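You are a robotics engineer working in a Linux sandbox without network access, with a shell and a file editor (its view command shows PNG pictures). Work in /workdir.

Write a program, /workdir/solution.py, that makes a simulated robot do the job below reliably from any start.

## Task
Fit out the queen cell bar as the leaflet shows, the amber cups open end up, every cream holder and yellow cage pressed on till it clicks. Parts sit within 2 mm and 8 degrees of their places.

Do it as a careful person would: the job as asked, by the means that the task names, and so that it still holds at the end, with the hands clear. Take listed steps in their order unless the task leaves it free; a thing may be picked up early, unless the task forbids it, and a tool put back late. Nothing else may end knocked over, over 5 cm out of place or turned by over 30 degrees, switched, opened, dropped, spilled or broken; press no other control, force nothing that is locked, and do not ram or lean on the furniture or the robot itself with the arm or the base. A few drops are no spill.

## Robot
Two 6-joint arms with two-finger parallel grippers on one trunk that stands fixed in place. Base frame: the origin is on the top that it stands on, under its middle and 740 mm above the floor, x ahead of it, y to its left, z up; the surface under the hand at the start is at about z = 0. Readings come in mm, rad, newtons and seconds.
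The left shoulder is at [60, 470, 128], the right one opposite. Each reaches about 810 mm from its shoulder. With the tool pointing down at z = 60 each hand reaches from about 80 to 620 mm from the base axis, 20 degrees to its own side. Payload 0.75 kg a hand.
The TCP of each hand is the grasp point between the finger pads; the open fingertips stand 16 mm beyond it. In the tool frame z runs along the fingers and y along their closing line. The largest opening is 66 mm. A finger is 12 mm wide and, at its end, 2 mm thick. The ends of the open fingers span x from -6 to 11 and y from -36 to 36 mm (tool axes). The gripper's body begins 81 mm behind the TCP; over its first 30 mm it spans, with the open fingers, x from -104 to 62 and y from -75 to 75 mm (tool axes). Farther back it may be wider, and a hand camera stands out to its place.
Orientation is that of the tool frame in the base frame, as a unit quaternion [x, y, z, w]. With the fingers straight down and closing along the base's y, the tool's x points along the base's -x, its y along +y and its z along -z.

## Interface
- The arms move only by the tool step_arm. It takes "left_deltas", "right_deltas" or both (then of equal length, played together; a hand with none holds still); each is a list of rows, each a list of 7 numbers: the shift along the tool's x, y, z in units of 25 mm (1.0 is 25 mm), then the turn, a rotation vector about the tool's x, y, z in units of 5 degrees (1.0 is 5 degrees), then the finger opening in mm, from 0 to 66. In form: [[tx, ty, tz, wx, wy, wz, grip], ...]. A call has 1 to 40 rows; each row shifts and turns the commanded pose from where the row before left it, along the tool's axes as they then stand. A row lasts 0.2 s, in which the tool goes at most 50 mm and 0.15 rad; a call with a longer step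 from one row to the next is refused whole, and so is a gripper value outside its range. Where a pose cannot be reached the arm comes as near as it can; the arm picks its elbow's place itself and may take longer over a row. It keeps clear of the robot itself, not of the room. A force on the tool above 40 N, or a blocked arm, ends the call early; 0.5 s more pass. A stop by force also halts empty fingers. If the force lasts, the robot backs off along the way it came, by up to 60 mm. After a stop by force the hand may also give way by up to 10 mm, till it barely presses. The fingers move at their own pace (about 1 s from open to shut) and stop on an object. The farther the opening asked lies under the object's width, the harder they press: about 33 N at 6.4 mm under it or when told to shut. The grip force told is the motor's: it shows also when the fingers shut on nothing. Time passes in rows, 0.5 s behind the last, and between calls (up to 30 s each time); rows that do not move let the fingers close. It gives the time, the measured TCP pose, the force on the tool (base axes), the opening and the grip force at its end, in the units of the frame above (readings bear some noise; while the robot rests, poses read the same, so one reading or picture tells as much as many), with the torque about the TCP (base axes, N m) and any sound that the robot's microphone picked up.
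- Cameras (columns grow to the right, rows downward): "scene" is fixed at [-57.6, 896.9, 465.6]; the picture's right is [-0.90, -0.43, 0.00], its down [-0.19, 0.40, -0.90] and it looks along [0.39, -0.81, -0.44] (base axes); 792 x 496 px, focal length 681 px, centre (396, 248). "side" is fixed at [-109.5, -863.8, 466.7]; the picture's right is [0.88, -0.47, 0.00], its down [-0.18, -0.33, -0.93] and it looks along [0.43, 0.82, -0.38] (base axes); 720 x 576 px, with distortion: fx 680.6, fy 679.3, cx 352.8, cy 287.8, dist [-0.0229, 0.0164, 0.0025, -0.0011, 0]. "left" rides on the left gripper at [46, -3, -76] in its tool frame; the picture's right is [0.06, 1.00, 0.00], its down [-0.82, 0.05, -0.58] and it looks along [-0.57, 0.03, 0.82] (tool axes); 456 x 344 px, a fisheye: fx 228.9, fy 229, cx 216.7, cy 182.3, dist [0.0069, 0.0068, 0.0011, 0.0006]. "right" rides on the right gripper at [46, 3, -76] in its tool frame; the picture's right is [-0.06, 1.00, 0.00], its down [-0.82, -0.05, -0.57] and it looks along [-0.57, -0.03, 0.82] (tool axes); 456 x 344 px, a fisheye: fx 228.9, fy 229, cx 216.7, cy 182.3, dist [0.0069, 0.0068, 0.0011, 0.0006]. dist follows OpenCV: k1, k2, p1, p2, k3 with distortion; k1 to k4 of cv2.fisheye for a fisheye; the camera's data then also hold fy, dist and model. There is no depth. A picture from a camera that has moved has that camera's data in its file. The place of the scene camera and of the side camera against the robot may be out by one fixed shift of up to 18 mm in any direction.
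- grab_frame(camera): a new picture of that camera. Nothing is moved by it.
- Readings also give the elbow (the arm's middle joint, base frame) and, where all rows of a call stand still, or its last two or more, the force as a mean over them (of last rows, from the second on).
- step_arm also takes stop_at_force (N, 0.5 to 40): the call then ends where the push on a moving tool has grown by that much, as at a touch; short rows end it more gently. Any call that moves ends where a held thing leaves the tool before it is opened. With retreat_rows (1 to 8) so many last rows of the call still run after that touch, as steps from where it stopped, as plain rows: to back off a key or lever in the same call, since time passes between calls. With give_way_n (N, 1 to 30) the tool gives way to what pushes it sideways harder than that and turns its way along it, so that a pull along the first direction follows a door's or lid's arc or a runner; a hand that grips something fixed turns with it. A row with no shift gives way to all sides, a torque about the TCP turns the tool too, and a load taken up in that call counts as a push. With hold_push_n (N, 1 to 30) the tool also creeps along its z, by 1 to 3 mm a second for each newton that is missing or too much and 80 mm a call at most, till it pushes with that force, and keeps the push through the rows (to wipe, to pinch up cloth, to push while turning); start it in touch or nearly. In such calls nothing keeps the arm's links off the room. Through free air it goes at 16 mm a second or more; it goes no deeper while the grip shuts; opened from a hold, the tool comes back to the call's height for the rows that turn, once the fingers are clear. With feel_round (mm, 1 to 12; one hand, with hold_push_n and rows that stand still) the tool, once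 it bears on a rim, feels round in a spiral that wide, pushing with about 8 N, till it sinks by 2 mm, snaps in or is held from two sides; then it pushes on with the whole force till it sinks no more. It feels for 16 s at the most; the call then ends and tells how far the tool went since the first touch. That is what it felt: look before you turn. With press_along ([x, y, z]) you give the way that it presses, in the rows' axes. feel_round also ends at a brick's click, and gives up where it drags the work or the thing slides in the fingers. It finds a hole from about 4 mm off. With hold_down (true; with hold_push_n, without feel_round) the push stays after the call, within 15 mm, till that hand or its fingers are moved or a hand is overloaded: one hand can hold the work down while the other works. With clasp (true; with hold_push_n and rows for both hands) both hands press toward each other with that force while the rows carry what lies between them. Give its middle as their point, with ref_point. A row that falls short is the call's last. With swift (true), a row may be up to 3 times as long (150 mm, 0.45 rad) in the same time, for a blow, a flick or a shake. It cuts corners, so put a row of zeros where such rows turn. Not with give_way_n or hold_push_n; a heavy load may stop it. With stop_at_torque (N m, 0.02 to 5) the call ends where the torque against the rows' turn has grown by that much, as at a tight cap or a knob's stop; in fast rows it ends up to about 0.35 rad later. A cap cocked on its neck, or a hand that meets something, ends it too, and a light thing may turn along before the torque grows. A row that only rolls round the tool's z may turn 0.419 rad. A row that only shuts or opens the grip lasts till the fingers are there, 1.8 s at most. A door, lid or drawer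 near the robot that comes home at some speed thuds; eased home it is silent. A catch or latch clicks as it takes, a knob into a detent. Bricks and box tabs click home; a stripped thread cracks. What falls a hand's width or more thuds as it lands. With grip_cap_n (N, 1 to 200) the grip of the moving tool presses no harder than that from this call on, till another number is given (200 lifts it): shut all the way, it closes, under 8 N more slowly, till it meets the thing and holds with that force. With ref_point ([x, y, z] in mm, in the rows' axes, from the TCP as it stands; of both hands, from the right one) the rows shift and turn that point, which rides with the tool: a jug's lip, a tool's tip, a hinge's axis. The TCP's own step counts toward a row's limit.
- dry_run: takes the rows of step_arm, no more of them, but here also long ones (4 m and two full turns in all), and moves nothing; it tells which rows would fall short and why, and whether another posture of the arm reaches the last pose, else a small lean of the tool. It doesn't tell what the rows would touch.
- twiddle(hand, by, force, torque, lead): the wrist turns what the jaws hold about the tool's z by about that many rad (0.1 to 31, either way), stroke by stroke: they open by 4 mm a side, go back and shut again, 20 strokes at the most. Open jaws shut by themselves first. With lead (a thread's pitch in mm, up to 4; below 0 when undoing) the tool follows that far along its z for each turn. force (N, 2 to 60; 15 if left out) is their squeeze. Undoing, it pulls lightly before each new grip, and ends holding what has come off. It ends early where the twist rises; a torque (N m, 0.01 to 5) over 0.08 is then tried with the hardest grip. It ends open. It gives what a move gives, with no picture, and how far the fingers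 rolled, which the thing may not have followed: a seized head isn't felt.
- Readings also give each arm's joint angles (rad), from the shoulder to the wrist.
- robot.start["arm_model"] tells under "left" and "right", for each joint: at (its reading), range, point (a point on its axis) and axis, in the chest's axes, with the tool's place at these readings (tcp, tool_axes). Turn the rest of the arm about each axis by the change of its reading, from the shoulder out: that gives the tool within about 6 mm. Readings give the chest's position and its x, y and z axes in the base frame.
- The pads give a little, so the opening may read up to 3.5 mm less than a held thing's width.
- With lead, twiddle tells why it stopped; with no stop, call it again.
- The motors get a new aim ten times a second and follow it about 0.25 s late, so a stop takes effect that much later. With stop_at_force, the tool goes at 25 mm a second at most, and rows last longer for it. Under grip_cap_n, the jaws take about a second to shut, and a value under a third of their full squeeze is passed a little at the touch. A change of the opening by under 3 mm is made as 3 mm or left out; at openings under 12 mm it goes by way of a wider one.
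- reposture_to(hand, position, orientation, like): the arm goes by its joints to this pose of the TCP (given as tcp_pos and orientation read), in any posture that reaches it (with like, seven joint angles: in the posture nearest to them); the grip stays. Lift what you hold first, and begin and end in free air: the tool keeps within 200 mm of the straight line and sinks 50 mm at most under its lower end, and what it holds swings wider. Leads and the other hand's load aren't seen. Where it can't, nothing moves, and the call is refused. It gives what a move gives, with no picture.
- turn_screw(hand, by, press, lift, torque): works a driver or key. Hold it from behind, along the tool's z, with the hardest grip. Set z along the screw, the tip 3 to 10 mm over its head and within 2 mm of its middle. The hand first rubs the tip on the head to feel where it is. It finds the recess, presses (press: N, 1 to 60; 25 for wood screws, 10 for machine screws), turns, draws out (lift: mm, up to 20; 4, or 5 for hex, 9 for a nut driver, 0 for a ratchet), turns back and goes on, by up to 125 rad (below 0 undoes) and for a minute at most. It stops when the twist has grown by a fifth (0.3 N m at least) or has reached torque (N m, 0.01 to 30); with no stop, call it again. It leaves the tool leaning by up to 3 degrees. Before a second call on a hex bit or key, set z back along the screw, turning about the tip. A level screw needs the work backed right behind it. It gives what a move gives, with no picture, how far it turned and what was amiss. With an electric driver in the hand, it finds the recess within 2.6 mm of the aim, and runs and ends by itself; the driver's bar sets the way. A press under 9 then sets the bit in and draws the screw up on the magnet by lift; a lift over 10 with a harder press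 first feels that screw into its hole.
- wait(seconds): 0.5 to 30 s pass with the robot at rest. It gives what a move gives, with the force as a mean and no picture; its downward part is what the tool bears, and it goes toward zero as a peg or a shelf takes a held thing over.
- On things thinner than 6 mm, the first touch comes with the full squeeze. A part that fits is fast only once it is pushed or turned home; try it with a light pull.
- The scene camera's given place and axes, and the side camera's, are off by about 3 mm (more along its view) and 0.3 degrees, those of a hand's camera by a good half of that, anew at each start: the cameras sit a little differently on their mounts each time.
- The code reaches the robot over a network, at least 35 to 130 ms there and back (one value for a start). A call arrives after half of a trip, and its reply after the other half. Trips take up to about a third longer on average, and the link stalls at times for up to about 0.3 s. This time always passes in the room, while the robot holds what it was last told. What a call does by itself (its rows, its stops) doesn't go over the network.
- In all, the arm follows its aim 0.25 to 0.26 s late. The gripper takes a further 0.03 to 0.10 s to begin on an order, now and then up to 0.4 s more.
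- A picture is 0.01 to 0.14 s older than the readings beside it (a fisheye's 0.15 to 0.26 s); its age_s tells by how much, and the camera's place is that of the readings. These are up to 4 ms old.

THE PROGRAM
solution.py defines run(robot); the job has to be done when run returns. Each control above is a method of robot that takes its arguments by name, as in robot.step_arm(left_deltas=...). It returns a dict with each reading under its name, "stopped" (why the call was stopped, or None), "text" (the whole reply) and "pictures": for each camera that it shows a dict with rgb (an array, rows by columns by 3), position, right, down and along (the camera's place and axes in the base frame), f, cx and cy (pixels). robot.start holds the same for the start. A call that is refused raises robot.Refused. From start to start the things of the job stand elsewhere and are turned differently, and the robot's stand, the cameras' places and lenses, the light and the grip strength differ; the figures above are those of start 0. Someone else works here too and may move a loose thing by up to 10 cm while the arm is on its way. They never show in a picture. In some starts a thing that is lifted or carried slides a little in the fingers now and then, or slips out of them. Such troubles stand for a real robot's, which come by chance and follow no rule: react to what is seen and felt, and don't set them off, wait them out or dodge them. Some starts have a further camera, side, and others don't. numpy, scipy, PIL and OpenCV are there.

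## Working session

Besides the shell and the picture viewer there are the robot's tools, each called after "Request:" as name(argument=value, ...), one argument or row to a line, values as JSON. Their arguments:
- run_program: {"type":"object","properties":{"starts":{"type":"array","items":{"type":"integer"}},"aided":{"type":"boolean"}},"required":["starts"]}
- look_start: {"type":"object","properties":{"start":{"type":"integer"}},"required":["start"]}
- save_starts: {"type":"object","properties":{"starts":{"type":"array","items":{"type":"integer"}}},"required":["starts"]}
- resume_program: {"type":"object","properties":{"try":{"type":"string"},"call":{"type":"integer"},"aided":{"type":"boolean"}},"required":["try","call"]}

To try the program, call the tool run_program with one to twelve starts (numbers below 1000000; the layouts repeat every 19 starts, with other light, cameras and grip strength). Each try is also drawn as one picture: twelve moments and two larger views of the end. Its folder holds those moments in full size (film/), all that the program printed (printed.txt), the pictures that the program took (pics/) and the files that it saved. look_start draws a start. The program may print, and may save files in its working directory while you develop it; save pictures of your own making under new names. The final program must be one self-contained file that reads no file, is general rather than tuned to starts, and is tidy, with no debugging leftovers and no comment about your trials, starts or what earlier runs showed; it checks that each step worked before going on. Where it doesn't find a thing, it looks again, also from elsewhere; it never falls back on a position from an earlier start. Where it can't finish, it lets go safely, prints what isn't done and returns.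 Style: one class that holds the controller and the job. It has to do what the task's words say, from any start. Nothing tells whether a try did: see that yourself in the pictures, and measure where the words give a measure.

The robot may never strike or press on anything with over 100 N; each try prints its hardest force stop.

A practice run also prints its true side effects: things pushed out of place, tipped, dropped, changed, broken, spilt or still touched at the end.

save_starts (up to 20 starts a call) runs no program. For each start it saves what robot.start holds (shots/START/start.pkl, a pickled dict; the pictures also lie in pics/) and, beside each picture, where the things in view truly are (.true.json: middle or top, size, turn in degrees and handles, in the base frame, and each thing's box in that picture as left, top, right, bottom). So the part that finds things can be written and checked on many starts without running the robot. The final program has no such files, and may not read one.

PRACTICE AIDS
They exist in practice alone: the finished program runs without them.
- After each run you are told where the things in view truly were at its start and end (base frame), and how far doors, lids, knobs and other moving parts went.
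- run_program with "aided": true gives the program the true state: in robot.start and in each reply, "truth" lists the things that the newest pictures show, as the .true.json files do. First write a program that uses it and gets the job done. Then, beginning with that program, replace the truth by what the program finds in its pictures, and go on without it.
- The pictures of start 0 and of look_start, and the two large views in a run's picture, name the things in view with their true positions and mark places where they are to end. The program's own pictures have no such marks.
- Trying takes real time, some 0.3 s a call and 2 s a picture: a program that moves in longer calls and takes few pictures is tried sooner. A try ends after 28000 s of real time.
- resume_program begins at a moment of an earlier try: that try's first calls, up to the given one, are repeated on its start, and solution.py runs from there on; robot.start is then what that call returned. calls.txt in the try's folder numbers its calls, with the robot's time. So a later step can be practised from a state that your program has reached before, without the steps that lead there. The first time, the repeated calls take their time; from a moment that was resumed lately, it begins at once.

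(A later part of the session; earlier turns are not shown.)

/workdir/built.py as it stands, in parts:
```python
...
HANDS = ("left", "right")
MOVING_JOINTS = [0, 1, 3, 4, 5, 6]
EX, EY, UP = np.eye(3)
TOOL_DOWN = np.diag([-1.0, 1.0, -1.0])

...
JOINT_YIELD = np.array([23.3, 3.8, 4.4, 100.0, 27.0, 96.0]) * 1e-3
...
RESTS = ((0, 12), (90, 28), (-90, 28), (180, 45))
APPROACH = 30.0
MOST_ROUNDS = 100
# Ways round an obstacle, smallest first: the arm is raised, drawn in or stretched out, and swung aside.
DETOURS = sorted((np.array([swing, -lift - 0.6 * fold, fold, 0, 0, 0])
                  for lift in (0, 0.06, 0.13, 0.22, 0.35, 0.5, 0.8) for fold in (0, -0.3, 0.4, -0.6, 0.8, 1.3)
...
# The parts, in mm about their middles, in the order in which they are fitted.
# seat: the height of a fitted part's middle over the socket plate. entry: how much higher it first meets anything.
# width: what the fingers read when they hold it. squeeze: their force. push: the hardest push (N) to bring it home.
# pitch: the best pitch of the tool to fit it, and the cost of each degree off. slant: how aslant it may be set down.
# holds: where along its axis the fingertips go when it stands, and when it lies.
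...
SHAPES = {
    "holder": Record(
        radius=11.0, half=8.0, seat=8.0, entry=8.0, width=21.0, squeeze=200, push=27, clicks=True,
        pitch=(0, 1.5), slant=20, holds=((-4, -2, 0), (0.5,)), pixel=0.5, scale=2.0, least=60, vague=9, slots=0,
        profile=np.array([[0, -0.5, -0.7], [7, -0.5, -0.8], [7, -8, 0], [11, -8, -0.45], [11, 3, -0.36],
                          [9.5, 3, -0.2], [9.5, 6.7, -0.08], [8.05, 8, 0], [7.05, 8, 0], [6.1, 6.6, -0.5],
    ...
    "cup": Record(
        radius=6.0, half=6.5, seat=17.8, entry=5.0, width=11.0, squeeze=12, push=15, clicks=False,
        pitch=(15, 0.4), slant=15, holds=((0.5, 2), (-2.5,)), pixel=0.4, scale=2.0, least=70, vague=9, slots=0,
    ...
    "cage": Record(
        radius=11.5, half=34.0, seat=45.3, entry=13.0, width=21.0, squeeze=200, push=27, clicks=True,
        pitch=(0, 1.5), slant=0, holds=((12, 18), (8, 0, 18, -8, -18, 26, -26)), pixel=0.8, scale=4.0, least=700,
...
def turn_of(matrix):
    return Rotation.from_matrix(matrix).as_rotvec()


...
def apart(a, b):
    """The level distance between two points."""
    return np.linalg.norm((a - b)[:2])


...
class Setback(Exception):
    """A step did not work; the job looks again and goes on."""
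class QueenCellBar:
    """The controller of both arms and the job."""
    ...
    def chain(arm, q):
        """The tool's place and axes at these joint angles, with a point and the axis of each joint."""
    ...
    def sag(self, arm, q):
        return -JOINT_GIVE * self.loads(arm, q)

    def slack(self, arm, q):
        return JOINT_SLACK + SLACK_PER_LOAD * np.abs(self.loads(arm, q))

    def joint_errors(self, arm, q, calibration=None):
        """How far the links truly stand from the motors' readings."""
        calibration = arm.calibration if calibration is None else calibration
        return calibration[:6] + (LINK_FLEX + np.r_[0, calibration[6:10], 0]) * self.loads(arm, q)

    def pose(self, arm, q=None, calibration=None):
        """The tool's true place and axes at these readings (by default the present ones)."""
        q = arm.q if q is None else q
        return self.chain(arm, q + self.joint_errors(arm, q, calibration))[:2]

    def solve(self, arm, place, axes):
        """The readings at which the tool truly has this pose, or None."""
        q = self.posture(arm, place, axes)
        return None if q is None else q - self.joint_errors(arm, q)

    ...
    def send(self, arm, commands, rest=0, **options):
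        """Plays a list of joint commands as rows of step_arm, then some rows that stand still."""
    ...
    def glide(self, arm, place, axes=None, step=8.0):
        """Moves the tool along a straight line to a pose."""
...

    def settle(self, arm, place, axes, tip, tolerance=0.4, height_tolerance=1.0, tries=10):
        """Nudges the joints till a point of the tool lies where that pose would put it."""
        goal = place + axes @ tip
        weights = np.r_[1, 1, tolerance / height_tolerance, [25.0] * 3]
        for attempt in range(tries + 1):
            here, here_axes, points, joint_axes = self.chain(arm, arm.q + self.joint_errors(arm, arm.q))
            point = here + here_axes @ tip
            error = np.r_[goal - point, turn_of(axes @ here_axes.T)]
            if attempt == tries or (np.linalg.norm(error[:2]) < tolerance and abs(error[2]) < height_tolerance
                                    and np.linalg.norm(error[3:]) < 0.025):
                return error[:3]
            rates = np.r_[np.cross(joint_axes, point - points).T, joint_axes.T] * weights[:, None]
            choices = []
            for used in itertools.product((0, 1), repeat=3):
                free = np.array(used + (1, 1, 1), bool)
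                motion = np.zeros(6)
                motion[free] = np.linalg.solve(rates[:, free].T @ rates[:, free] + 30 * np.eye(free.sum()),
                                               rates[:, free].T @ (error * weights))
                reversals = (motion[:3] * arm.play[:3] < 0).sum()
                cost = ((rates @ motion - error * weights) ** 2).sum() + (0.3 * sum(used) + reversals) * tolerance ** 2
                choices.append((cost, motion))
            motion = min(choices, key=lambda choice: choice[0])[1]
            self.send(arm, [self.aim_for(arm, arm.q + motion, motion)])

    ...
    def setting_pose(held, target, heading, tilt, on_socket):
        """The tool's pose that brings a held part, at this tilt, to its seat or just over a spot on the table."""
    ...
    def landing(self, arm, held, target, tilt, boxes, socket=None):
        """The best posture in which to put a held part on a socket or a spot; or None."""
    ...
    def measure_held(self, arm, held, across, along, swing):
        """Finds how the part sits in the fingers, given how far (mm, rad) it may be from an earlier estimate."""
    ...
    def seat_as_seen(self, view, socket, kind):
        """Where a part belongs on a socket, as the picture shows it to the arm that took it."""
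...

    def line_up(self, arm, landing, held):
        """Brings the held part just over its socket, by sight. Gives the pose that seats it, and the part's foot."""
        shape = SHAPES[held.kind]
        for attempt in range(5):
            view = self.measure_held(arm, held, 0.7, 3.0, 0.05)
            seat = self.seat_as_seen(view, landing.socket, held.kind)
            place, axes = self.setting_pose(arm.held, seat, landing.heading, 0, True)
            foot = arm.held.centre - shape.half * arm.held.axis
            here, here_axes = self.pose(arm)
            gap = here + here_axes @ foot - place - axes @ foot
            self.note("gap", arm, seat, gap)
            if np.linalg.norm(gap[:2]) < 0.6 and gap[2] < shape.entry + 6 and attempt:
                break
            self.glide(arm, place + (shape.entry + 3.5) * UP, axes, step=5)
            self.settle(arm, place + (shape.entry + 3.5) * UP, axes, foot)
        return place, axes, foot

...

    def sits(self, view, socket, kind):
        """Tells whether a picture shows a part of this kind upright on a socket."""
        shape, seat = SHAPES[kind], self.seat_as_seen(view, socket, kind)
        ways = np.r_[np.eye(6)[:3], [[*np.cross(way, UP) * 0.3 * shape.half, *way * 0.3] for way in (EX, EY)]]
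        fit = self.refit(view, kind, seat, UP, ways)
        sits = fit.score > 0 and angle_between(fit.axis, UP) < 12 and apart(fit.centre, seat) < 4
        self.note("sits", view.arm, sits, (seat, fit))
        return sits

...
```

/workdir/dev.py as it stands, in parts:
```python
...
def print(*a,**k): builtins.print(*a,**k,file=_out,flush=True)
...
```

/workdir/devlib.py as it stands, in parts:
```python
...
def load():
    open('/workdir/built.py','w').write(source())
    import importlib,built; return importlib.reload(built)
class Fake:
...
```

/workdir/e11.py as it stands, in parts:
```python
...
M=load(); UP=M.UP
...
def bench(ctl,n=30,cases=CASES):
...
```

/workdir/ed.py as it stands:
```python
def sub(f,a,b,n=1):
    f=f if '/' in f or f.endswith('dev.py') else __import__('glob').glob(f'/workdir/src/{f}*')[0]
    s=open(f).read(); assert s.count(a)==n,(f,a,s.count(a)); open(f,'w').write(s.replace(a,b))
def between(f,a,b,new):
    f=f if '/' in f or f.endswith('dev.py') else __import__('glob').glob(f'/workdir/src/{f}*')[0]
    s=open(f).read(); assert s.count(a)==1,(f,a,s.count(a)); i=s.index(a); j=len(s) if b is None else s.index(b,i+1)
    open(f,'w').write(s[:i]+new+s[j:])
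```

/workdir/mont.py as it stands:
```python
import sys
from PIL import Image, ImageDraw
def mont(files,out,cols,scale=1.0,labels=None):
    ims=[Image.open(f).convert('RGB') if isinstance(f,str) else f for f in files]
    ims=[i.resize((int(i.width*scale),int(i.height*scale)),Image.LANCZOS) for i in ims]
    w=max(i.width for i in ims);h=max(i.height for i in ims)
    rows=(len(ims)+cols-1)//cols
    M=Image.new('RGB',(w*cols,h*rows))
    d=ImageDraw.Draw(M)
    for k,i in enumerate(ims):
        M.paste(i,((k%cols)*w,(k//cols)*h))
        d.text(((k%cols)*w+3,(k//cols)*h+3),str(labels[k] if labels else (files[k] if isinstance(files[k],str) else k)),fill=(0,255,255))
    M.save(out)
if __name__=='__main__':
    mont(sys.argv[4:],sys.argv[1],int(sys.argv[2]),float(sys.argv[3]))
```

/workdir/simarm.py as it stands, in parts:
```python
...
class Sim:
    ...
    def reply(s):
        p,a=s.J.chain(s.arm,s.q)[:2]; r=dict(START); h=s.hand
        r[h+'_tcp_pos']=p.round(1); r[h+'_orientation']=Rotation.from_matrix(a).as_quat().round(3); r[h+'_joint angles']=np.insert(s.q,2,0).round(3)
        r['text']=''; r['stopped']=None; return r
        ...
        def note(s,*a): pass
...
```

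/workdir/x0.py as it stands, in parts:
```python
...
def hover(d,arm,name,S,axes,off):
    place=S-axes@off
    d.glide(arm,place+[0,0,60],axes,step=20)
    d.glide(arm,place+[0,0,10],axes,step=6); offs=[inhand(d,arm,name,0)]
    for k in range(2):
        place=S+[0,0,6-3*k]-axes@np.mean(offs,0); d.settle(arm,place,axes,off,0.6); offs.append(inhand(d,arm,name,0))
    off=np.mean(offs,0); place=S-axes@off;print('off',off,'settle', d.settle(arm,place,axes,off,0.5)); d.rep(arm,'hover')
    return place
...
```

```bash
cd /workdir && cat > /tmp/p.py <<'EOF'
from ed import *
sub('10','''MOVING_JOINTS = [0, 1, 3, 4, 5, 6]
''','''MOVING_JOINTS = [0, 1, 3, 4, 5, 6]
FINE_JOINTS = [1, 3, 4]
''')
sub('10','''APPROACH = 30.0
''','''APPROACH = 30.0
# Where a part that lands on a rim is tried next (tool axes, mm).
SEARCH = np.array([[0, 0, 0], [0, 0, 0], [1.1, 0, 0], [-1.1, 0, 0], [0, 1.1, 0], [0, -1.1, 0], [0, 0, 0]])
''')
sub('10','''entry: how much higher it first meets anything.
''','''entry: how much higher it first meets anything.
# rim: held up higher than this over its seat, it has missed the mouth. inside: this low it has surely found it.
''')
sub('10','seat=8.0, entry=8.0, width=21.0,','seat=8.0, entry=8.0, rim=8.5, inside=2.5, width=21.0,')
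sub('10','seat=17.8, entry=5.0, width=11.0,','seat=17.8, entry=5.0, rim=2.5, inside=0.0, width=11.0,')
sub('10','seat=45.3, entry=13.0, width=21.0,','seat=45.3, entry=13.0, rim=3.7, inside=2.5, width=21.0,')
sub('10',' push=27,','',2)
sub('10',' push=15,','')
sub('10',' push: the hardest push (N) to bring it home.','')
sub('10','''APPROACH = 30.0
''','''APPROACH = 30.0
PUSHES = range(6, 28, 3)
''')
between('20','    def settle(self','            choices = []','''    def tool_point(self, arm, tip):
        """Where a point of the tool is, and the rates at which the joints shift it and turn the tool."""
        place, axes, points, joint_axes = self.chain(arm, arm.q + self.joint_errors(arm, arm.q))
        point = place + axes @ tip
        return point, np.r_[np.cross(joint_axes, point - points).T, joint_axes.T]

    def steer(self, arm, goal, tip, drop=0.0):
        """A fine step that takes a point of the tool over a goal, and down or up. Gives its offset from the goal.

        Only shoulder and wrist correct it, for base and elbow would jump when they cross their slack.
        """
        point, rates = self.tool_point(arm, tip)
        motion = np.linalg.solve(rates, [0, 0, -max(drop, 0), 0, 0, 0])
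        motion[FINE_JOINTS] += np.linalg.solve(rates[:3, FINE_JOINTS], [*(goal - point)[:2] / 2, max(-drop, 0)])
        if drop:
            motion[1] += np.sign(drop) * self.slack(arm, arm.q)[1] - arm.play[1]
        self.send(arm, [arm.command + motion])
        return self.tool_point(arm, tip)[0] - goal

    def settle(self, arm, place, axes, tip, tolerance, height_tolerance, tries):
        """Nudges the joints till a point of the tool lies where that pose would put it."""
        goal = place + axes @ tip
        weights = np.r_[1, 1, tolerance / height_tolerance, [25.0] * 3]
        for attempt in range(tries + 1):
            point, rates = self.tool_point(arm, tip)
            error = np.r_[goal - point, turn_of(axes @ self.pose(arm)[1].T)]
            if attempt == tries or (np.linalg.norm(error[:2]) < tolerance and abs(error[2]) < height_tolerance
                                    and np.linalg.norm(error[3:]) < 0.025):
                return error[:3]
            rates = rates * weights[:, None]
''')
between('80','    def line_up(self','    def sits(self','''    def hover(self, arm, goal, foot, tolerance, tries):
        """Steers the held part's foot till it is right over a goal."""
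        for _ in range(tries):
            if apart(self.tool_point(arm, foot)[0], goal) < tolerance:
                return
            self.steer(arm, goal, foot)

    def line_up(self, arm, landing, held):
        """Brings the held part just over its socket, by sight. Gives where its foot belongs, and that foot."""
        shape = SHAPES[held.kind]
        for attempt in range(4):
            view = self.measure_held(arm, held, 0.7, 3.0, 0.05)
            seat = self.seat_as_seen(view, landing.socket, held.kind)
            place, axes = self.setting_pose(arm.held, seat, landing.heading, 0, True)
            foot = arm.held.centre - shape.half * arm.held.axis
            goal = place + axes @ foot
            offset = self.tool_point(arm, foot)[0] - goal
            self.note("gap", arm, seat, offset)
            if not attempt or np.linalg.norm(offset[:2]) > 4 or offset[2] < shape.entry + 1:
                self.glide(arm, place + (shape.entry + 4.5) * UP, axes, step=5)
                # Base and wrist are left in the middle of their slack, where they stand stillest.
                self.send(arm, [arm.command - arm.play * [1, 0, 0, 1, 1, 1]])
                self.steer(arm, goal, foot)
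            elif np.linalg.norm(offset[:2]) < 1.0:
                break
            self.hover(arm, goal, foot, 0.6, 10)
        return goal, foot

    def descend(self, arm, goal, foot):
        """Takes the held part down in strides till it is inside its mouth or rests on something. Gives its height."""
        shape = SHAPES[arm.held.kind]
        heights = [self.tool_point(arm, foot)[0][2] - goal[2]]
        while heights[-1] > shape.inside and (len(heights) < 4 or heights[-4] - heights[-1] > 1.5):
            if heights[-1] > 5.5:
                self.hover(arm, goal, foot, 1.0, 3)
            offset = self.steer(arm, goal, foot, 2.0)
            self.note("press", arm, -1, offset)
            if offset[2] < shape.entry and np.linalg.norm(offset[:2]) > 3.2:
                raise Setback(f"a {arm.held.kind} went astray")
            heights.append(offset[2])
        return heights[-1]

    def press(self, arm, goal, foot, bias, clicks):
        """Pushes straight down, harder step by step, till one step after a new click."""
        axes = self.pose(arm)[1]
        for push in PUSHES:
            clicked = self.clicks > clicks
            point, rates = self.tool_point(arm, foot)
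            q = self.solve(arm, np.r_[goal[:2], point[2] - 1] - axes @ foot, axes)
            if q is None or point[2] < goal[2] - 4 or self.reply[f"{arm.hand}_ft_force"][2] > 31:
                return
            lead = -JOINT_YIELD * rates[2] * push / 1000
            play = 0.7 * self.slack(arm, q) * np.clip((q - arm.q) / 1e-3, -1, 1)
            self.send(arm, [q + self.sag(arm, q) + bias + lead + play], rest=2)
            self.note("press", arm, push, self.tool_point(arm, foot)[0] - goal)
            if clicked:
                return

    def unload(self, arm, bias):
        """Takes the push off; bias is what the joints' commands needed in free air."""
        self.send(arm, [arm.q + self.sag(arm, arm.q) + bias], rest=1)
        arm.bias, arm.play = bias, np.zeros(6)

    def insert(self, arm, goal, foot):
        """Feels the held part into its mouth and brings it home. Tells whether it got there."""
        shape, clicks, bias = SHAPES[arm.held.kind], self.clicks, arm.bias.copy()
        aims = goal + SEARCH @ self.pose(arm)[1].T * [1, 1, 0]
        height = self.descend(arm, aims[0], foot)
        for aim in aims[1:]:
            if height < shape.rim or self.clicks > clicks:
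                break
            self.unload(arm, bias)
            for _ in range(4):
                self.note("press", arm, 77, self.tool_point(arm, foot)[0] - goal)
                if self.steer(arm, aim, foot, -2.0)[2] > height + 1.5:
                    break
            self.hover(arm, aim, foot, 0.5, 8)
            height = self.descend(arm, aim, foot)
        if shape.clicks:
            with contextlib.suppress(Setback):
                self.press(arm, goal, foot, bias, clicks)
        self.unload(arm, bias)
        self.note("press", arm, 99, self.tool_point(arm, foot)[0] - goal)
        return self.clicks > clicks if shape.clicks else height < shape.rim

''')
EOF
python3 /tmp/p.py
cat > e15.py <<'EOF'
from e11 import *
R=M.Record
def ctl(J,arm,place,axes,foot,entry):
    kind='cage' if entry>10 else 'cup'; shape=M.SHAPES[kind]; arm.held=R(kind=kind); goal=place+axes@foot
    J.glide(arm,place+(entry+4.5)*UP,axes,step=5)
    J.send(arm,[arm.command-arm.play*[1,0,0,1,1,1]]); J.steer(arm,goal,foot); J.hover(arm,goal,foot,0.6,10)
    bias=arm.bias.copy()
    if MODE:
        shape.inside=5.5; h=J.descend(arm,goal,foot); shape.inside=0
        J.unload(arm,bias); J.robot.trace=[]; J.robot.calls=0
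        for _ in range(4):
            if J.steer(arm,goal,foot,-2.0)[2]>max(h,4.9)+1.5: break
        J.robot.trace=[q for q in J.robot.trace if J.pose(arm,q)[0][2]>place[2]+4.8]
        J.hover(arm,goal,foot,0.5,8)
    shape.inside=0
    J.descend(arm,goal,foot)
if __name__=='__main__':
    MODE=int(sys.argv[1]); bench(ctl,n=40)
EOF
(python3 e15.py 0 > /tmp/a0 &  python3 e15.py 1 > /tmp/a1; wait); cat /tmp/a0; echo; cat /tmp/a1
```

```text
right (250, -226) 0 e1.81 n 40 exc mean 1.0 max 1.7 | at rim rms 0.81 >1.5:  2% max 1.6 | after 1.3 max 2.4 | tilt 0.7 max 1.5 calls 12 zend -1.3+-1.0
right (260, 0) 180 e0.84 n 40 exc mean 1.1 max 2.0 | at rim rms 0.82 >1.5:  8% max 1.6 | after 1.1 max 2.3 | tilt 0.7 max 1.3 calls 13 zend -1.7+-1.3
left  (300, 75) 180 e1.16 n 40 exc mean 1.1 max 2.4 | at rim rms 0.71 >1.5:  0% max 1.3 | after 0.9 max 1.7 | tilt 0.7 max 1.2 calls 13 zend -1.5+-1.0
left  (280, -10) 180 e0.72 n 39 exc mean 1.2 max 3.1 | at rim rms 0.82 >1.5:  5% max 1.8 | after 1.1 max 1.9 | tilt 0.6 max 1.1 calls 13 zend -1.9+-1.5
left  (270, -40) 180 e0.80 n 40 exc mean 0.9 max 2.4 | at rim rms 0.96 >1.5: 10% max 2.4 | after 1.2 max 2.7 | tilt 0.6 max 1.1 calls 8 zend -2.6+-1.8
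left  (250, -75) 160 e0.70 n 40 exc mean 0.8 max 2.0 | at rim rms 0.90 >1.5:  8% max 2.0 | after 1.2 max 2.6 | tilt 0.6 max 0.9 calls 8 zend -1.9+-1.3

right (250, -226) 0 e1.81 n 40 exc mean 1.6 max 2.7 | at rim rms 0.91 >1.5: 10% max 2.3 | after 1.1 max 2.3 | tilt 0.6 max 1.2 calls 10 zend -1.5+-1.0
right (260, 0) 180 e0.84 n 40 exc mean 1.9 max 3.4 | at rim rms 0.97 >1.5: 12% max 1.8 | after 1.2 max 2.8 | tilt 0.6 max 1.3 calls 12 zend -0.7+-2.5
left  (300, 75) 180 e1.16 n 38 exc mean 1.8 max 3.2 | at rim rms 0.82 >1.5:  3% max 1.7 | after 1.1 max 1.8 | tilt 0.6 max 1.4 calls 12 zend -1.4+-1.1
left  (280, -10) 180 e0.72 n 37 exc mean 1.8 max 3.4 | at rim rms 0.75 >1.5:  0% max 1.3 | after 1.1 max 2.2 | tilt 0.6 max 1.3 calls 11 zend -1.4+-1.9
left  (270, -40) 180 e0.80 n 40 exc mean 0.8 max 2.4 | at rim rms 0.77 >1.5:  5% max 2.4 | after 1.0 max 2.4 | tilt 0.5 max 1.1 calls 11 zend -1.3+-1.7
left  (250, -75) 160 e0.70 n 40 exc mean 0.7 max 1.7 | at rim rms 0.93 >1.5:  8% max 2.3 | after 1.2 max 2.3 | tilt 0.6 max 1.2 calls 10 zend -0.3+-3.0
```

```bash
cd /workdir && cat > e16.py <<'EOF'
from e15 import *
import e15, io, contextlib
P=dict(cond=0.5,el=0.0,gain=0.5,stride=2.0,mode=0,gate=1.0)
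def steer(self,arm,goal,tip,drop=0.0):
    if drop>0: drop=P['stride']
    point,rates=self.tool_point(arm,tip)
    motion=np.linalg.solve(rates,[0,0,-max(drop,0),0,0,0]); way=np.sign(motion)
    motion[M.FINE_JOINTS]+=np.linalg.solve(rates[:3,M.FINE_JOINTS],[*(goal-point)[:2]*P['gain'],max(-drop,0)])
    sl=self.slack(arm,arm.q)
    if drop and np.sign(drop)*arm.play[1]<P['cond']*sl[1]: motion[1]+=np.sign(drop)*sl[1]-arm.play[1]
    if P['el'] and drop>0 and way[2]*arm.play[2]<0.3*sl[2]: motion[2]+=P['el']*way[2]*sl[2]-arm.play[2]
    self.send(arm,[arm.command+motion])
    return self.tool_point(arm,tip)[0]-goal
M.QueenCellBar.steer=steer
def job(ch):
    P.update(ch); e15.MODE=P['mode']; b=io.StringIO()
    with contextlib.redirect_stdout(b): print(ch); bench(ctl,n=50,cases=[CASES[i] for i in (0,1,3,5)])
    return b.getvalue()
if __name__=='__main__':
    import multiprocessing as mp
    with mp.Pool(2,maxtasksperchild=1) as p:
        for o in p.imap(job,eval(sys.argv[1])): print(o,end='')
EOF
time python3 e16.py "[{},dict(stride=1.3),dict(gain=0.35),dict(gain=0.7),dict(mode=1),dict(mode=1,el=0.7)]"
```

```text
{}
right (250, -226) 0 e1.81 n 50 exc mean 1.1 max 2.4 | at rim rms 0.76 >1.5:  6% max 2.0 | after 1.1 max 2.0 | tilt 0.6 max 1.5 calls 14 zend -1.6+-1.1
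right (260, 0) 180 e0.84 n 50 exc mean 1.1 max 1.9 | at rim rms 0.82 >1.5:  6% max 1.7 | after 1.1 max 2.2 | tilt 0.6 max 1.3 calls 15 zend -1.4+-2.6
left  (280, -10) 180 e0.72 n 50 exc mean 1.2 max 2.7 | at rim rms 0.80 >1.5:  2% max 1.6 | after 1.1 max 2.2 | tilt 0.5 max 1.0 calls 14 zend -1.6+-1.2
left  (250, -75) 160 e0.71 n 50 exc mean 0.8 max 2.0 | at rim rms 0.85 >1.5:  8% max 2.0 | after 1.2 max 2.4 | tilt 0.5 max 1.3 calls 9 zend -1.1+-2.4
{'stride': 1.3}
right (250, -226) 0 e1.81 n 50 exc mean 1.1 max 2.4 | at rim rms 0.77 >1.5:  6% max 1.8 | after 1.0 max 2.0 | tilt 0.6 max 1.6 calls 17 zend -1.0+-0.7
right (260, 0) 180 e0.84 n 50 exc mean 1.0 max 1.9 | at rim rms 0.78 >1.5:  2% max 1.9 | after 1.0 max 2.4 | tilt 0.6 max 1.6 calls 16 zend 2.0+-6.1
left  (280, -10) 180 e0.72 n 50 exc mean 1.1 max 2.4 | at rim rms 0.79 >1.5:  2% max 2.4 | after 0.9 max 2.4 | tilt 0.5 max 1.1 calls 16 zend 2.0+-5.7
left  (250, -75) 160 e0.71 n 50 exc mean 0.7 max 2.0 | at rim rms 0.89 >1.5:  8% max 2.0 | after 1.1 max 2.1 | tilt 0.6 max 1.2 calls 10 zend 0.3+-2.7
{'gain': 0.35}
right (250, -226) 0 e1.81 n 50 exc mean 1.1 max 2.3 | at rim rms 0.80 >1.5:  6% max 2.0 | after 1.0 max 2.0 | tilt 0.6 max 1.7 calls 14 zend -1.5+-1.1
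right (260, 0) 180 e0.84 n 50 exc mean 1.1 max 2.4 | at rim rms 0.85 >1.5:  8% max 2.3 | after 1.1 max 2.3 | tilt 0.6 max 1.7 calls 15 zend -1.5+-1.2
left  (280, -10) 180 e0.72 n 50 exc mean 1.2 max 2.4 | at rim rms 0.79 >1.5:  2% max 1.6 | after 1.0 max 2.1 | tilt 0.5 max 1.2 calls 15 zend -1.7+-1.1
left  (250, -75) 160 e0.71 n 50 exc mean 0.7 max 2.3 | at rim rms 0.83 >1.5:  8% max 2.1 | after 1.1 max 2.5 | tilt 0.5 max 1.1 calls 9 zend -1.2+-2.0
{'gain': 0.7}
right (250, -226) 0 e1.81 n 50 exc mean 1.2 max 2.3 | at rim rms 0.76 >1.5:  4% max 2.1 | after 1.1 max 2.1 | tilt 0.6 max 1.4 calls 13 zend -1.5+-1.1
right (260, 0) 180 e0.84 n 50 exc mean 1.2 max 2.4 | at rim rms 0.88 >1.5:  8% max 2.4 | after 1.1 max 2.4 | tilt 0.6 max 1.4 calls 14 zend -1.5+-1.3
left  (280, -10) 180 e0.72 n 49 exc mean 1.2 max 2.9 | at rim rms 0.88 >1.5:  4% max 2.9 | after 1.1 max 3.2 | tilt 0.5 max 1.0 calls 14 zend -1.3+-1.7
left  (250, -75) 160 e0.71 n 50 exc mean 0.8 max 1.8 | at rim rms 0.84 >1.5:  4% max 1.8 | after 1.2 max 2.4 | tilt 0.5 max 1.3 calls 9 zend -1.6+-1.7
{'mode': 1}
right (250, -226) 0 e1.81 n 48 exc mean 1.6 max 3.1 | at rim rms 0.74 >1.5:  4% max 1.7 | after 1.0 max 1.7 | tilt 0.6 max 1.3 calls 12 zend -1.1+-0.7
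right (260, 0) 180 e0.84 n 48 exc mean 1.7 max 3.0 | at rim rms 0.88 >1.5: 10% max 1.8 | after 1.1 max 1.8 | tilt 0.6 max 1.3 calls 12 zend -0.8+-1.5
left  (280, -10) 180 e0.72 n 50 exc mean 1.7 max 3.2 | at rim rms 0.83 >1.5:  4% max 1.9 | after 1.2 max 2.9 | tilt 0.5 max 1.3 calls 12 zend -1.0+-1.8
left  (250, -75) 160 e0.71 n 50 exc mean 0.8 max 2.5 | at rim rms 0.94 >1.5:  8% max 2.1 | after 1.2 max 2.4 | tilt 0.6 max 1.1 calls 11 zend -0.6+-2.6
{'mode': 1, 'el': 0.7}
right (250, -226) 0 e1.81 n 49 exc mean 1.6 max 3.0 | at rim rms 1.07 >1.5: 12% max 3.0 | after 1.3 max 3.2 | tilt 0.7 max 1.3 calls 11 zend -1.2+-0.9
right (260, 0) 180 e0.84 n 44 exc mean 1.8 max 3.2 | at rim rms 1.27 >1.5: 23% max 3.2 | after 1.7 max 3.2 | tilt 0.6 max 1.4 calls 11 zend -1.6+-1.2
left  (280, -10) 180 e0.72 n 40 exc mean 1.7 max 3.0 | at rim rms 1.22 >1.5: 18% max 3.0 | after 1.6 max 3.2 | tilt 0.6 max 1.0 calls 10 zend -1.9+-1.6
left  (250, -75) 160 e0.71 n 48 exc mean 1.0 max 2.6 | at rim rms 1.13 >1.5: 21% max 2.6 | after 1.6 max 3.0 | tilt 0.6 max 1.3 calls 10 zend -1.4+-1.5
real	1m7.257s
user	2m10.518s
sys	0m0.195s
```

```bash
cd /workdir && cat > e17.py <<'EOF'
from e15 import *
import e15
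e15.MODE=1
def ctl2(J,arm,place,axes,foot,entry):
    goal=place+axes@foot; send=J.send; out=[]
    def s(a,c,**k):
        n=len(J.robot.trace); r=send(a,c,**k); e=J.tool_point(arm,foot)[0]-goal
        m=max([M.apart(p+x@foot,goal) for p,x in [J.pose(arm,q) for q in J.robot.trace[n:]]])
        out.append('%s%.1f,%.1f,%.1f(%.1f)'%('U' if k else '',*e,m)); return r
    J.send=s
    try: ctl(J,arm,place,axes,foot,entry)
    finally:
        t=' '.join(out); print(t[t.find('U')-20:])
bench(ctl2,n=10,cases=CASES[1:2])
EOF
python3 e17.py
```

```text
) 0.2,-1.3,2.8(1.3) U0.6,-0.2,2.8(0.7) 0.4,0.1,2.8(0.4) 0.6,0.2,4.2(0.6) 0.3,-0.5,5.9(0.6) 0.1,-0.9,6.9(0.9) 0.0,-0.7,7.3(0.8) 0.0,-0.7,7.9(0.8) 0.0,-0.6,7.9(0.7) 0.0,-0.6,7.9(0.7) 0.1,-0.5,7.9(0.7) 0.2,-0.5,7.9(0.5) 0.3,-0.1,7.9(0.5) 0.7,2.9,7.5(3.0) 0.1,1.5,6.0(2.4) -0.1,0.9,6.0(1.5) -0.1,0.9,6.0(0.9) -0.4,-0.1,3.7(0.8) -0.5,-0.2,0.6(0.9) -0.2,-0.5,-3.2(0.5)
 -0.3,-1.0,3.4(1.0) U-1.5,-2.7,3.4(3.1) -0.3,-3.4,3.4(3.4) 1.8,-0.6,6.6(2.6) 1.6,-0.5,6.6(1.7) 0.4,-0.0,6.6(0.7) -1.6,0.9,6.6(1.9) -1.5,0.8,6.6(1.9) -0.9,0.4,6.3(1.3) 0.5,1.7,5.8(2.0) 1.2,0.7,5.8(1.5) 0.6,-0.6,4.4(1.1) 0.1,-0.4,-0.1(0.7)
) 0.2,-1.7,1.9(1.7) U0.2,-1.6,2.0(1.7) -0.6,-0.4,4.3(1.0) 0.0,0.3,5.9(0.4) 2.0,1.8,11.5(2.7) 1.0,0.1,11.8(2.3) 0.5,0.2,11.8(0.8) 0.5,0.2,11.8(0.5) 0.3,0.1,11.8(0.4) -0.5,1.6,11.6(1.7) -0.2,1.4,11.6(1.7) -0.7,0.4,11.6(1.4) 0.2,-0.0,11.6(0.2) 0.4,-0.1,9.9(0.6) -0.9,0.8,8.4(1.1) -0.5,0.5,8.0(1.0) 1.7,-0.8,4.9(1.9) 1.4,-0.7,4.2(1.6) -0.5,-0.4,2.0(0.7) -0.6,0.6,-2.5(1.1)
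 -0.8,-1.0,2.9(1.5) U-0.5,-0.4,2.9(1.4) -0.4,-0.2,5.1(0.7) -0.7,-0.4,6.9(0.9) -0.6,-0.2,6.9(0.7) -0.4,0.3,6.9(0.5) -0.1,0.6,7.7(0.6) 0.4,0.6,8.5(0.6) 0.4,0.6,8.6(0.7) 0.4,0.2,8.8(0.7) -0.2,-1.2,4.0(1.3) 0.7,0.1,1.9(1.1) 0.3,-1.1,-3.3(1.1)
 -0.7,-0.0,2.6(0.8) U-0.6,0.5,2.6(0.7) -0.4,0.8,2.6(1.1) -0.1,1.3,6.2(1.3) -0.1,-1.1,8.1(1.3) 0.5,-1.1,8.7(1.2) 0.5,-1.1,8.7(1.1) 0.5,-0.7,8.9(0.9) 0.1,-0.1,9.1(0.2) 0.9,3.1,9.1(3.2) 0.3,1.6,9.1(2.7) 0.1,1.4,8.9(1.6) -0.1,1.1,8.9(1.1) -0.3,0.5,6.7(0.6) -0.2,0.9,6.6(0.9) -0.1,-0.4,4.6(0.5) -0.1,-0.7,2.3(0.7) 0.6,-1.3,-1.2(1.5)
 -0.1,-0.5,4.3(0.5) U-0.4,-0.9,4.3(0.9) -0.3,-0.7,3.9(0.8) -0.7,-0.2,5.5(0.9) -0.2,0.4,9.2(0.6) 0.4,0.1,6.8(0.8) 0.8,0.1,4.0(0.9) 0.5,-0.7,-0.9(1.1)
) -0.0,0.5,4.5(0.5) U0.5,1.8,4.3(1.8) -0.5,-0.6,4.3(0.7) -0.2,-0.1,6.0(0.7) 0.1,1.0,8.0(0.9) -0.0,0.4,8.0(0.5) -0.0,-0.2,8.0(0.3) 0.2,-0.1,7.7(0.3) 0.7,0.9,7.1(1.1)
2) 0.3,0.5,2.6(0.6) U0.6,1.2,2.6(1.3) 0.2,0.5,3.3(1.3) -0.1,-0.4,4.0(0.3) -0.3,0.4,7.3(0.9) -0.5,0.5,7.3(0.7) -0.5,0.5,7.3(0.7) -0.5,0.5,7.3(0.7) -0.5,0.5,7.3(0.7) -0.5,0.5,7.3(0.7) -0.3,-0.3,7.3(0.7) 1.2,-1.9,6.3(2.3) 2.3,0.7,6.2(2.4) 1.5,0.9,6.2(1.8) 0.5,0.7,5.5(0.9) -1.3,0.9,5.1(1.7) -0.4,-0.9,3.6(0.9) -0.0,-0.9,1.7(0.9) 0.6,0.7,-0.4(0.9)
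) -0.0,0.2,3.5(0.3) U-0.5,-1.8,3.0(1.8) 0.6,1.1,9.6(2.6) 0.3,0.7,9.4(0.8) -0.1,-0.4,9.4(0.6) 1.0,-2.1,8.0(2.4) -0.2,-0.8,7.6(2.2) -0.9,0.1,5.5(0.9) 0.5,-0.5,2.7(0.9) 1.2,0.7,-0.9(1.7)
 -0.1,-0.7,5.2(0.7) U-0.3,-1.2,5.2(1.3) -0.1,-0.8,5.9(0.8) 0.1,-0.4,8.6(0.6) 0.3,1.1,7.8(1.3) 0.3,1.0,6.7(1.2) 0.1,0.6,6.7(1.0) 0.1,0.4,5.3(0.6) -0.3,-0.1,2.8(0.7) -0.6,-0.9,-0.4(1.1)
right (260, 0) 180 e0.83 n 10 exc mean 2.0 max 3.2 | at rim rms 0.92 >1.5: 10% max 1.6 | after 1.2 max 1.7 | tilt 0.7 max 1.1 calls 12 zend -0.6+-2.8
```

```bash
cd /workdir && python3 - <<'EOF'
s=open('e16.py').read()
a=s.index('def steer'); b=s.index('M.QueenCellBar.steer')
s=s[:a]+'''def steer(self,arm,goal,tip,drop=0.0):
    if drop>0: drop=P['stride']
    point,rates=self.tool_point(arm,tip)
    motion=np.linalg.solve(rates,[0,0,-drop,0,0,0]); sl=self.slack(arm,arm.q)
    if P['rule']=='sign': motion*=np.sign(motion[2])*arm.play[2]>P['th']*sl[2]
    if P['rule']=='never' or (P['rule']=='retry' and hasattr(arm,'un')): motion*=0
    shift=np.r_[(goal-point)[:2]*P['gain'],-drop]
    motion[M.FINE_JOINTS]+=np.linalg.solve(rates[:3,M.FINE_JOINTS],shift-rates[:3]@motion)
    if drop: motion[1]+=np.sign(drop)*sl[1]-arm.play[1]
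    self.send(arm,[arm.command+motion])
    return self.tool_point(arm,tip)[0]-goal
un=M.QueenCellBar.unload
def unload(self,arm,bias): arm.un=1; un(self,arm,bias)
M.QueenCellBar.unload=unload
'''+s[b:]
s=s.replace("mode=0,","mode=0,rule='sign',th=0,")
open('e16.py','w').write(s)
EOF
python3 e16.py "[dict(rule='retry'),dict(rule='never'),{},dict(th=0.2),dict(mode=1,rule='retry'),dict(mode=1,rule='never'),dict(mode=1),dict(mode=1,th=0.2)]"
```

```text
{'rule': 'retry'}
right (250, -226) 0 e1.81 n 50 exc mean 1.1 max 2.4 | at rim rms 0.81 >1.5:  2% max 1.6 | after 1.2 max 2.4 | tilt 0.7 max 1.5 calls 12 zend -1.4+-1.0
right (260, 0) 180 e0.84 n 50 exc mean 1.2 max 2.1 | at rim rms 0.86 >1.5:  8% max 2.1 | after 1.2 max 2.3 | tilt 0.7 max 1.5 calls 13 zend -1.9+-1.4
left  (280, -10) 180 e0.72 n 48 exc mean 1.2 max 3.1 | at rim rms 0.79 >1.5:  4% max 1.8 | after 1.1 max 2.1 | tilt 0.6 max 1.1 calls 13 zend -1.9+-1.6
left  (250, -75) 160 e0.71 n 50 exc mean 0.8 max 2.0 | at rim rms 0.89 >1.5:  8% max 2.0 | after 1.2 max 2.6 | tilt 0.6 max 1.1 calls 8 zend -1.9+-1.3
{'rule': 'never'}
right (250, -226) 0 e1.81 n 50 exc mean 1.4 max 2.8 | at rim rms 1.04 >1.5: 18% max 2.0 | after 1.5 max 3.2 | tilt 1.7 max 2.3 calls 12 zend -1.6+-0.9
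right (260, 0) 180 e0.84 n 49 exc mean 1.6 max 2.7 | at rim rms 1.32 >1.5: 29% max 2.7 | after 1.7 max 3.0 | tilt 1.2 max 1.7 calls 13 zend -2.4+-1.4
left  (280, -10) 180 e0.72 n 49 exc mean 1.8 max 3.8 | at rim rms 1.40 >1.5: 27% max 3.8 | after 1.8 max 3.8 | tilt 1.2 max 2.0 calls 13 zend -2.1+-1.5
left  (250, -75) 160 e0.71 n 50 exc mean 1.0 max 2.6 | at rim rms 1.06 >1.5: 14% max 2.6 | after 1.6 max 3.1 | tilt 0.7 max 1.3 calls 8 zend -2.2+-1.5
{}
right (250, -226) 0 e1.81 n 50 exc mean 1.2 max 2.4 | at rim rms 0.87 >1.5:  4% max 1.8 | after 1.3 max 2.8 | tilt 0.8 max 1.7 calls 12 zend -1.4+-1.0
right (260, 0) 180 e0.84 n 48 exc mean 1.4 max 2.9 | at rim rms 1.16 >1.5: 17% max 2.9 | after 1.5 max 3.1 | tilt 1.0 max 1.7 calls 13 zend -2.1+-1.3
left  (280, -10) 180 e0.72 n 49 exc mean 1.7 max 3.8 | at rim rms 1.27 >1.5: 24% max 3.8 | after 1.6 max 3.8 | tilt 0.9 max 1.8 calls 13 zend -1.9+-1.5
left  (250, -75) 160 e0.71 n 50 exc mean 0.9 max 2.6 | at rim rms 0.98 >1.5: 12% max 2.6 | after 1.3 max 2.9 | tilt 0.6 max 1.3 calls 8 zend -2.0+-1.4
{'th': 0.2}
right (250, -226) 0 e1.81 n 50 exc mean 1.2 max 2.4 | at rim rms 0.93 >1.5:  6% max 1.8 | after 1.4 max 3.3 | tilt 1.1 max 2.2 calls 12 zend -1.4+-1.0
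right (260, 0) 180 e0.84 n 48 exc mean 1.5 max 2.9 | at rim rms 1.16 >1.5: 15% max 2.9 | after 1.6 max 3.1 | tilt 1.0 max 1.7 calls 13 zend -2.1+-1.3
left  (280, -10) 180 e0.72 n 49 exc mean 1.8 max 3.8 | at rim rms 1.25 >1.5: 22% max 3.8 | after 1.7 max 3.8 | tilt 1.0 max 1.8 calls 13 zend -1.9+-1.6
left  (250, -75) 160 e0.71 n 50 exc mean 0.9 max 2.6 | at rim rms 1.01 >1.5: 12% max 2.6 | after 1.4 max 2.9 | tilt 0.6 max 1.3 calls 8 zend -2.0+-1.4
{'mode': 1, 'rule': 'retry'}
right (250, -226) 0 e1.81 n 50 exc mean 1.4 max 2.6 | at rim rms 0.95 >1.5:  6% max 2.6 | after 1.3 max 2.8 | tilt 0.8 max 1.4 calls 10 zend -1.3+-0.9
right (260, 0) 180 e0.84 n 50 exc mean 1.9 max 3.4 | at rim rms 1.38 >1.5: 32% max 3.1 | after 1.8 max 3.1 | tilt 0.7 max 1.6 calls 11 zend -1.5+-2.2
left  (280, -10) 180 e0.72 n 47 exc mean 1.9 max 3.4 | at rim rms 1.28 >1.5: 21% max 3.1 | after 1.6 max 3.1 | tilt 0.7 max 1.3 calls 11 zend -1.4+-2.9
left  (250, -75) 160 e0.71 n 50 exc mean 0.9 max 2.0 | at rim rms 0.97 >1.5: 10% max 2.0 | after 1.5 max 3.1 | tilt 0.6 max 1.2 calls 10 zend -1.5+-2.3
{'mode': 1, 'rule': 'never'}
right (250, -226) 0 e1.81 n 50 exc mean 1.5 max 3.0 | at rim rms 0.98 >1.5: 12% max 2.1 | after 1.4 max 2.4 | tilt 1.6 max 2.2 calls 10 zend -1.3+-0.8
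right (260, 0) 180 e0.84 n 49 exc mean 1.7 max 3.3 | at rim rms 1.12 >1.5: 14% max 2.7 | after 1.6 max 3.3 | tilt 1.2 max 2.1 calls 11 zend -1.4+-1.8
left  (280, -10) 180 e0.72 n 48 exc mean 2.0 max 3.4 | at rim rms 1.13 >1.5: 15% max 2.4 | after 1.6 max 2.9 | tilt 1.0 max 1.6 calls 12 zend -1.6+-2.2
left  (250, -75) 160 e0.71 n 50 exc mean 0.9 max 2.5 | at rim rms 1.03 >1.5: 14% max 2.4 | after 1.3 max 2.9 | tilt 0.7 max 1.4 calls 10 zend -1.4+-2.7
{'mode': 1}
right (250, -226) 0 e1.81 n 50 exc mean 1.8 max 3.1 | at rim rms 0.97 >1.5:  6% max 2.6 | after 1.3 max 2.6 | tilt 0.9 max 2.3 calls 11 zend -1.1+-1.6
right (260, 0) 180 e0.84 n 49 exc mean 2.1 max 3.3 | at rim rms 1.17 >1.5: 20% max 3.1 | after 1.5 max 3.2 | tilt 0.9 max 1.8 calls 12 zend -1.1+-2.2
left  (280, -10) 180 e0.72 n 47 exc mean 2.0 max 3.8 | at rim rms 1.10 >1.5: 17% max 2.7 | after 1.5 max 3.1 | tilt 0.8 max 1.6 calls 12 zend -0.9+-3.1
left  (250, -75) 160 e0.71 n 50 exc mean 0.9 max 2.6 | at rim rms 0.99 >1.5: 10% max 2.6 | after 1.4 max 3.1 | tilt 0.6 max 1.3 calls 10 zend -0.7+-3.2
{'mode': 1, 'th': 0.2}
right (250, -226) 0 e1.81 n 50 exc mean 1.4 max 2.9 | at rim rms 0.83 >1.5:  6% max 1.6 | after 1.3 max 2.8 | tilt 1.1 max 1.9 calls 10 zend -1.4+-0.8
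right (260, 0) 180 e0.84 n 49 exc mean 1.9 max 3.3 | at rim rms 1.34 >1.5: 35% max 3.1 | after 1.6 max 3.2 | tilt 1.0 max 1.8 calls 10 zend -1.0+-2.1
left  (280, -10) 180 e0.72 n 48 exc mean 2.0 max 3.8 | at rim rms 1.17 >1.5: 21% max 2.7 | after 1.6 max 3.0 | tilt 0.9 max 1.6 calls 12 zend -1.0+-2.6
left  (250, -75) 160 e0.71 n 50 exc mean 0.9 max 2.5 | at rim rms 1.01 >1.5: 14% max 2.4 | after 1.4 max 3.1 | tilt 0.6 max 1.1 calls 10 zend -1.2+-2.4
```

```bash
cd /workdir && cat > /tmp/p.py <<'EOF'
from ed import *
between('20','    def steer(self','    def settle(self','')
sub('80','''    def hover(self, arm''','''    def steer(self, arm, goal, foot, drop=0.0):
        """A fine step that takes the held part's foot over a goal, and down or up. Gives its height over the goal.

        Only shoulder and wrist correct its place, for base and elbow would jump when they cross their slack.
        """
        point, rates = self.tool_point(arm, foot)
        motion = np.linalg.solve(rates, [0, 0, -max(drop, 0), 0, 0, 0])
        motion[FINE_JOINTS] += np.linalg.solve(rates[:3, FINE_JOINTS], [*(goal - point)[:2] / 2, max(-drop, 0)])
        if drop:
            motion[1] += np.sign(drop) * self.slack(arm, arm.q)[1] - arm.play[1]
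        self.send(arm, [arm.command + motion])
        point = self.tool_point(arm, foot)[0]
        self.note("press", arm, -abs(drop) - 50 * (drop < 0), point - goal)
        if point[2] < goal[2] + SHAPES[arm.held.kind].entry and apart(point, goal) > 3.3:
            raise Setback(f"a {arm.held.kind} went astray over its socket")
        return point[2] - goal[2]

    def hover(self, arm''')
sub('80','''            offset = self.steer(arm, goal, foot, 2.0)
            self.note("press", arm, -1, offset)
            if offset[2] < shape.entry and np.linalg.norm(offset[:2]) > 3.2:
                raise Setback(f"a {arm.held.kind} went astray")
            heights.append(offset[2])
''','''            heights.append(self.steer(arm, goal, foot, 2.0))
''')
sub('80','''                self.note("press", arm, 77, self.tool_point(arm, foot)[0] - goal)
                if self.steer(arm, aim, foot, -2.0)[2] > height + 1.5:''','''                if self.steer(arm, aim, foot, -2.0) > height + 1.5:''')
sub('10','[1.1, 0, 0], [-1.1, 0, 0], [0, 1.1, 0], [0, -1.1, 0]','[1, 0, 0], [-1, 0, 0], [0, 1, 0], [0, -1, 0]')
EOF
python3 /tmp/p.py
cat > t36.py <<'EOF'
from devlib import *
M=load(); J=M.QueenCellBar(Fake(pickle.load(open('shots/0/start.pkl','rb'))))
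for d in sorted(glob.glob(f'runs/{sys.argv[1]}_start*')):
    L=pickle.load(open(f'{d}/log.pkl','rb')); V=L['views']; out=[]
    for a,b in zip(V,V[1:]):
        if b['tag']=='put_on': out.append('%s%s%.2f'%(a['held'].kind[1],a['hand'][0],a['q'][2]-J.arms[a['hand']].crank))
    print(os.path.basename(d),' '.join(out))
EOF
python3 t36.py 028
cat > e18.py <<'EOF'
from e15 import *
import e15
e15.MODE=0
bench(ctl,n=40,cases=[('left',(270,-50),180,0,63),('left',(270,-62),180,0,63),('left',(270,-72),180,0,63),('left',(270,-72),180,15,22),('left',(270,-95),180,15,22)])
EOF
python3 e18.py
```

```text
028_start20 ol1.30 ol1.05 or1.05 or1.29 ul1.12 ul1.19 ul0.91 ul0.64 ar0.92 ar1.20 ar0.58 al1.19
028_start23 ol1.34 ol1.05 ol0.70 or1.78 ul1.26 ul0.98 ul0.57 ur1.49 ur1.69 ar1.67 ar1.47 ar1.23 ar0.94
028_start24 ol0.88 or1.41 or1.61 or1.79 ur1.01 ul0.66 ul0.49 ul0.38 ar1.69 ar1.05 ar1.50 ar1.30
028_start25 ol0.41 or1.61 or1.78 or1.95 ul0.61 ul0.60 ur1.65 ur1.81 ur2.05 ar1.53 ar1.85 ar1.70 ar1.31
028_start26 or1.51 ol0.72 or1.33 or1.68 ur0.83 ul0.62 ur1.44 ul0.61 ur1.82 ar1.56 ar1.37 ar1.17 ar0.90
028_start27 ol0.37 or1.65 or1.83 or1.97 ul0.55 ul0.43 ur1.69 ur1.84 ar1.71 ar1.54 ar1.87 ar1.33
028_start28 ol1.33 ol1.07 ol0.72 or1.77 ul1.27 ul0.97 ul0.99 ul0.99 ul0.58 ul0.58 ul0.62 al0.94 ar1.65 ar1.46 ar0.90
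028_start31 ol1.17 ol0.90 or1.41 or1.62 ul1.28 ul0.99 ul0.60 ul0.55 ul0.51 ar1.51 ar1.31 ar1.08 ar0.76
028_start32 ol0.71 or1.26 or1.51 or1.65 ur0.83 ul0.63 ul0.60 ur1.49 ul0.61 ar1.54 ar1.37 ar1.18 ar0.90
028_start35 ol0.84 ol0.38 or1.61 or1.81 ul0.68 ul0.61 ur1.66 ul0.62 ul0.45 ar1.69 ar1.32 ar1.53 ar1.08
028_start37 ol1.17 ol0.88 ol0.40 or1.61 ur1.48 ul1.27 ul1.00 ul1.28 ul1.00 ul0.59 ar1.52 ar1.33 ar1.09 ar0.77
028_start38 ol1.30 ol1.04 ol0.71 or1.30 ul1.44 ul1.20 ul0.92 ul0.64 ar1.16 ar0.91 ar0.51
left  (270, -50) 180 e0.33 n 40 exc mean 1.5 max 2.8 | at rim rms 1.02 >1.5: 18% max 2.2 | after 1.4 max 2.8 | tilt 0.8 max 1.5 calls 12 zend -2.6+-2.6Traceback (most recent call last):
  File "/workdir/e18.py", line 4, in <module>
    bench(ctl,n=40,cases=[('left',(270,-50),180,0,63),('left',(270,-62),180,0,63),('left',(270,-72),180,0,63),('left',(270,-72),180,15,22),('left',(270,-95),180,15,22)])
    ~~~~~^^^^^^^^^^^^^^^^^^^^^^^^^^^^^^^^^^^^^^^^^^^^^^^^^^^^^^^^^^^^^^^^^^^^^^^^^^^^^^^^^^^^^^^^^^^^^^^^^^^^^^^^^^^^^^^^^^^^^^^^^^^^^^^^^^^^^^^^^^^^^^^^^^^^^^^^^^^^^^^^
  File "/workdir/e11.py", line 24, in bench
    J.send(arm,[J.aim_for(arm,q,q-arm.q)]*2); S.trace=[]; S.calls=0
                                ~^~~~~~
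TypeError: unsupported operand type(s) for -: 'NoneType' and 'float'
```

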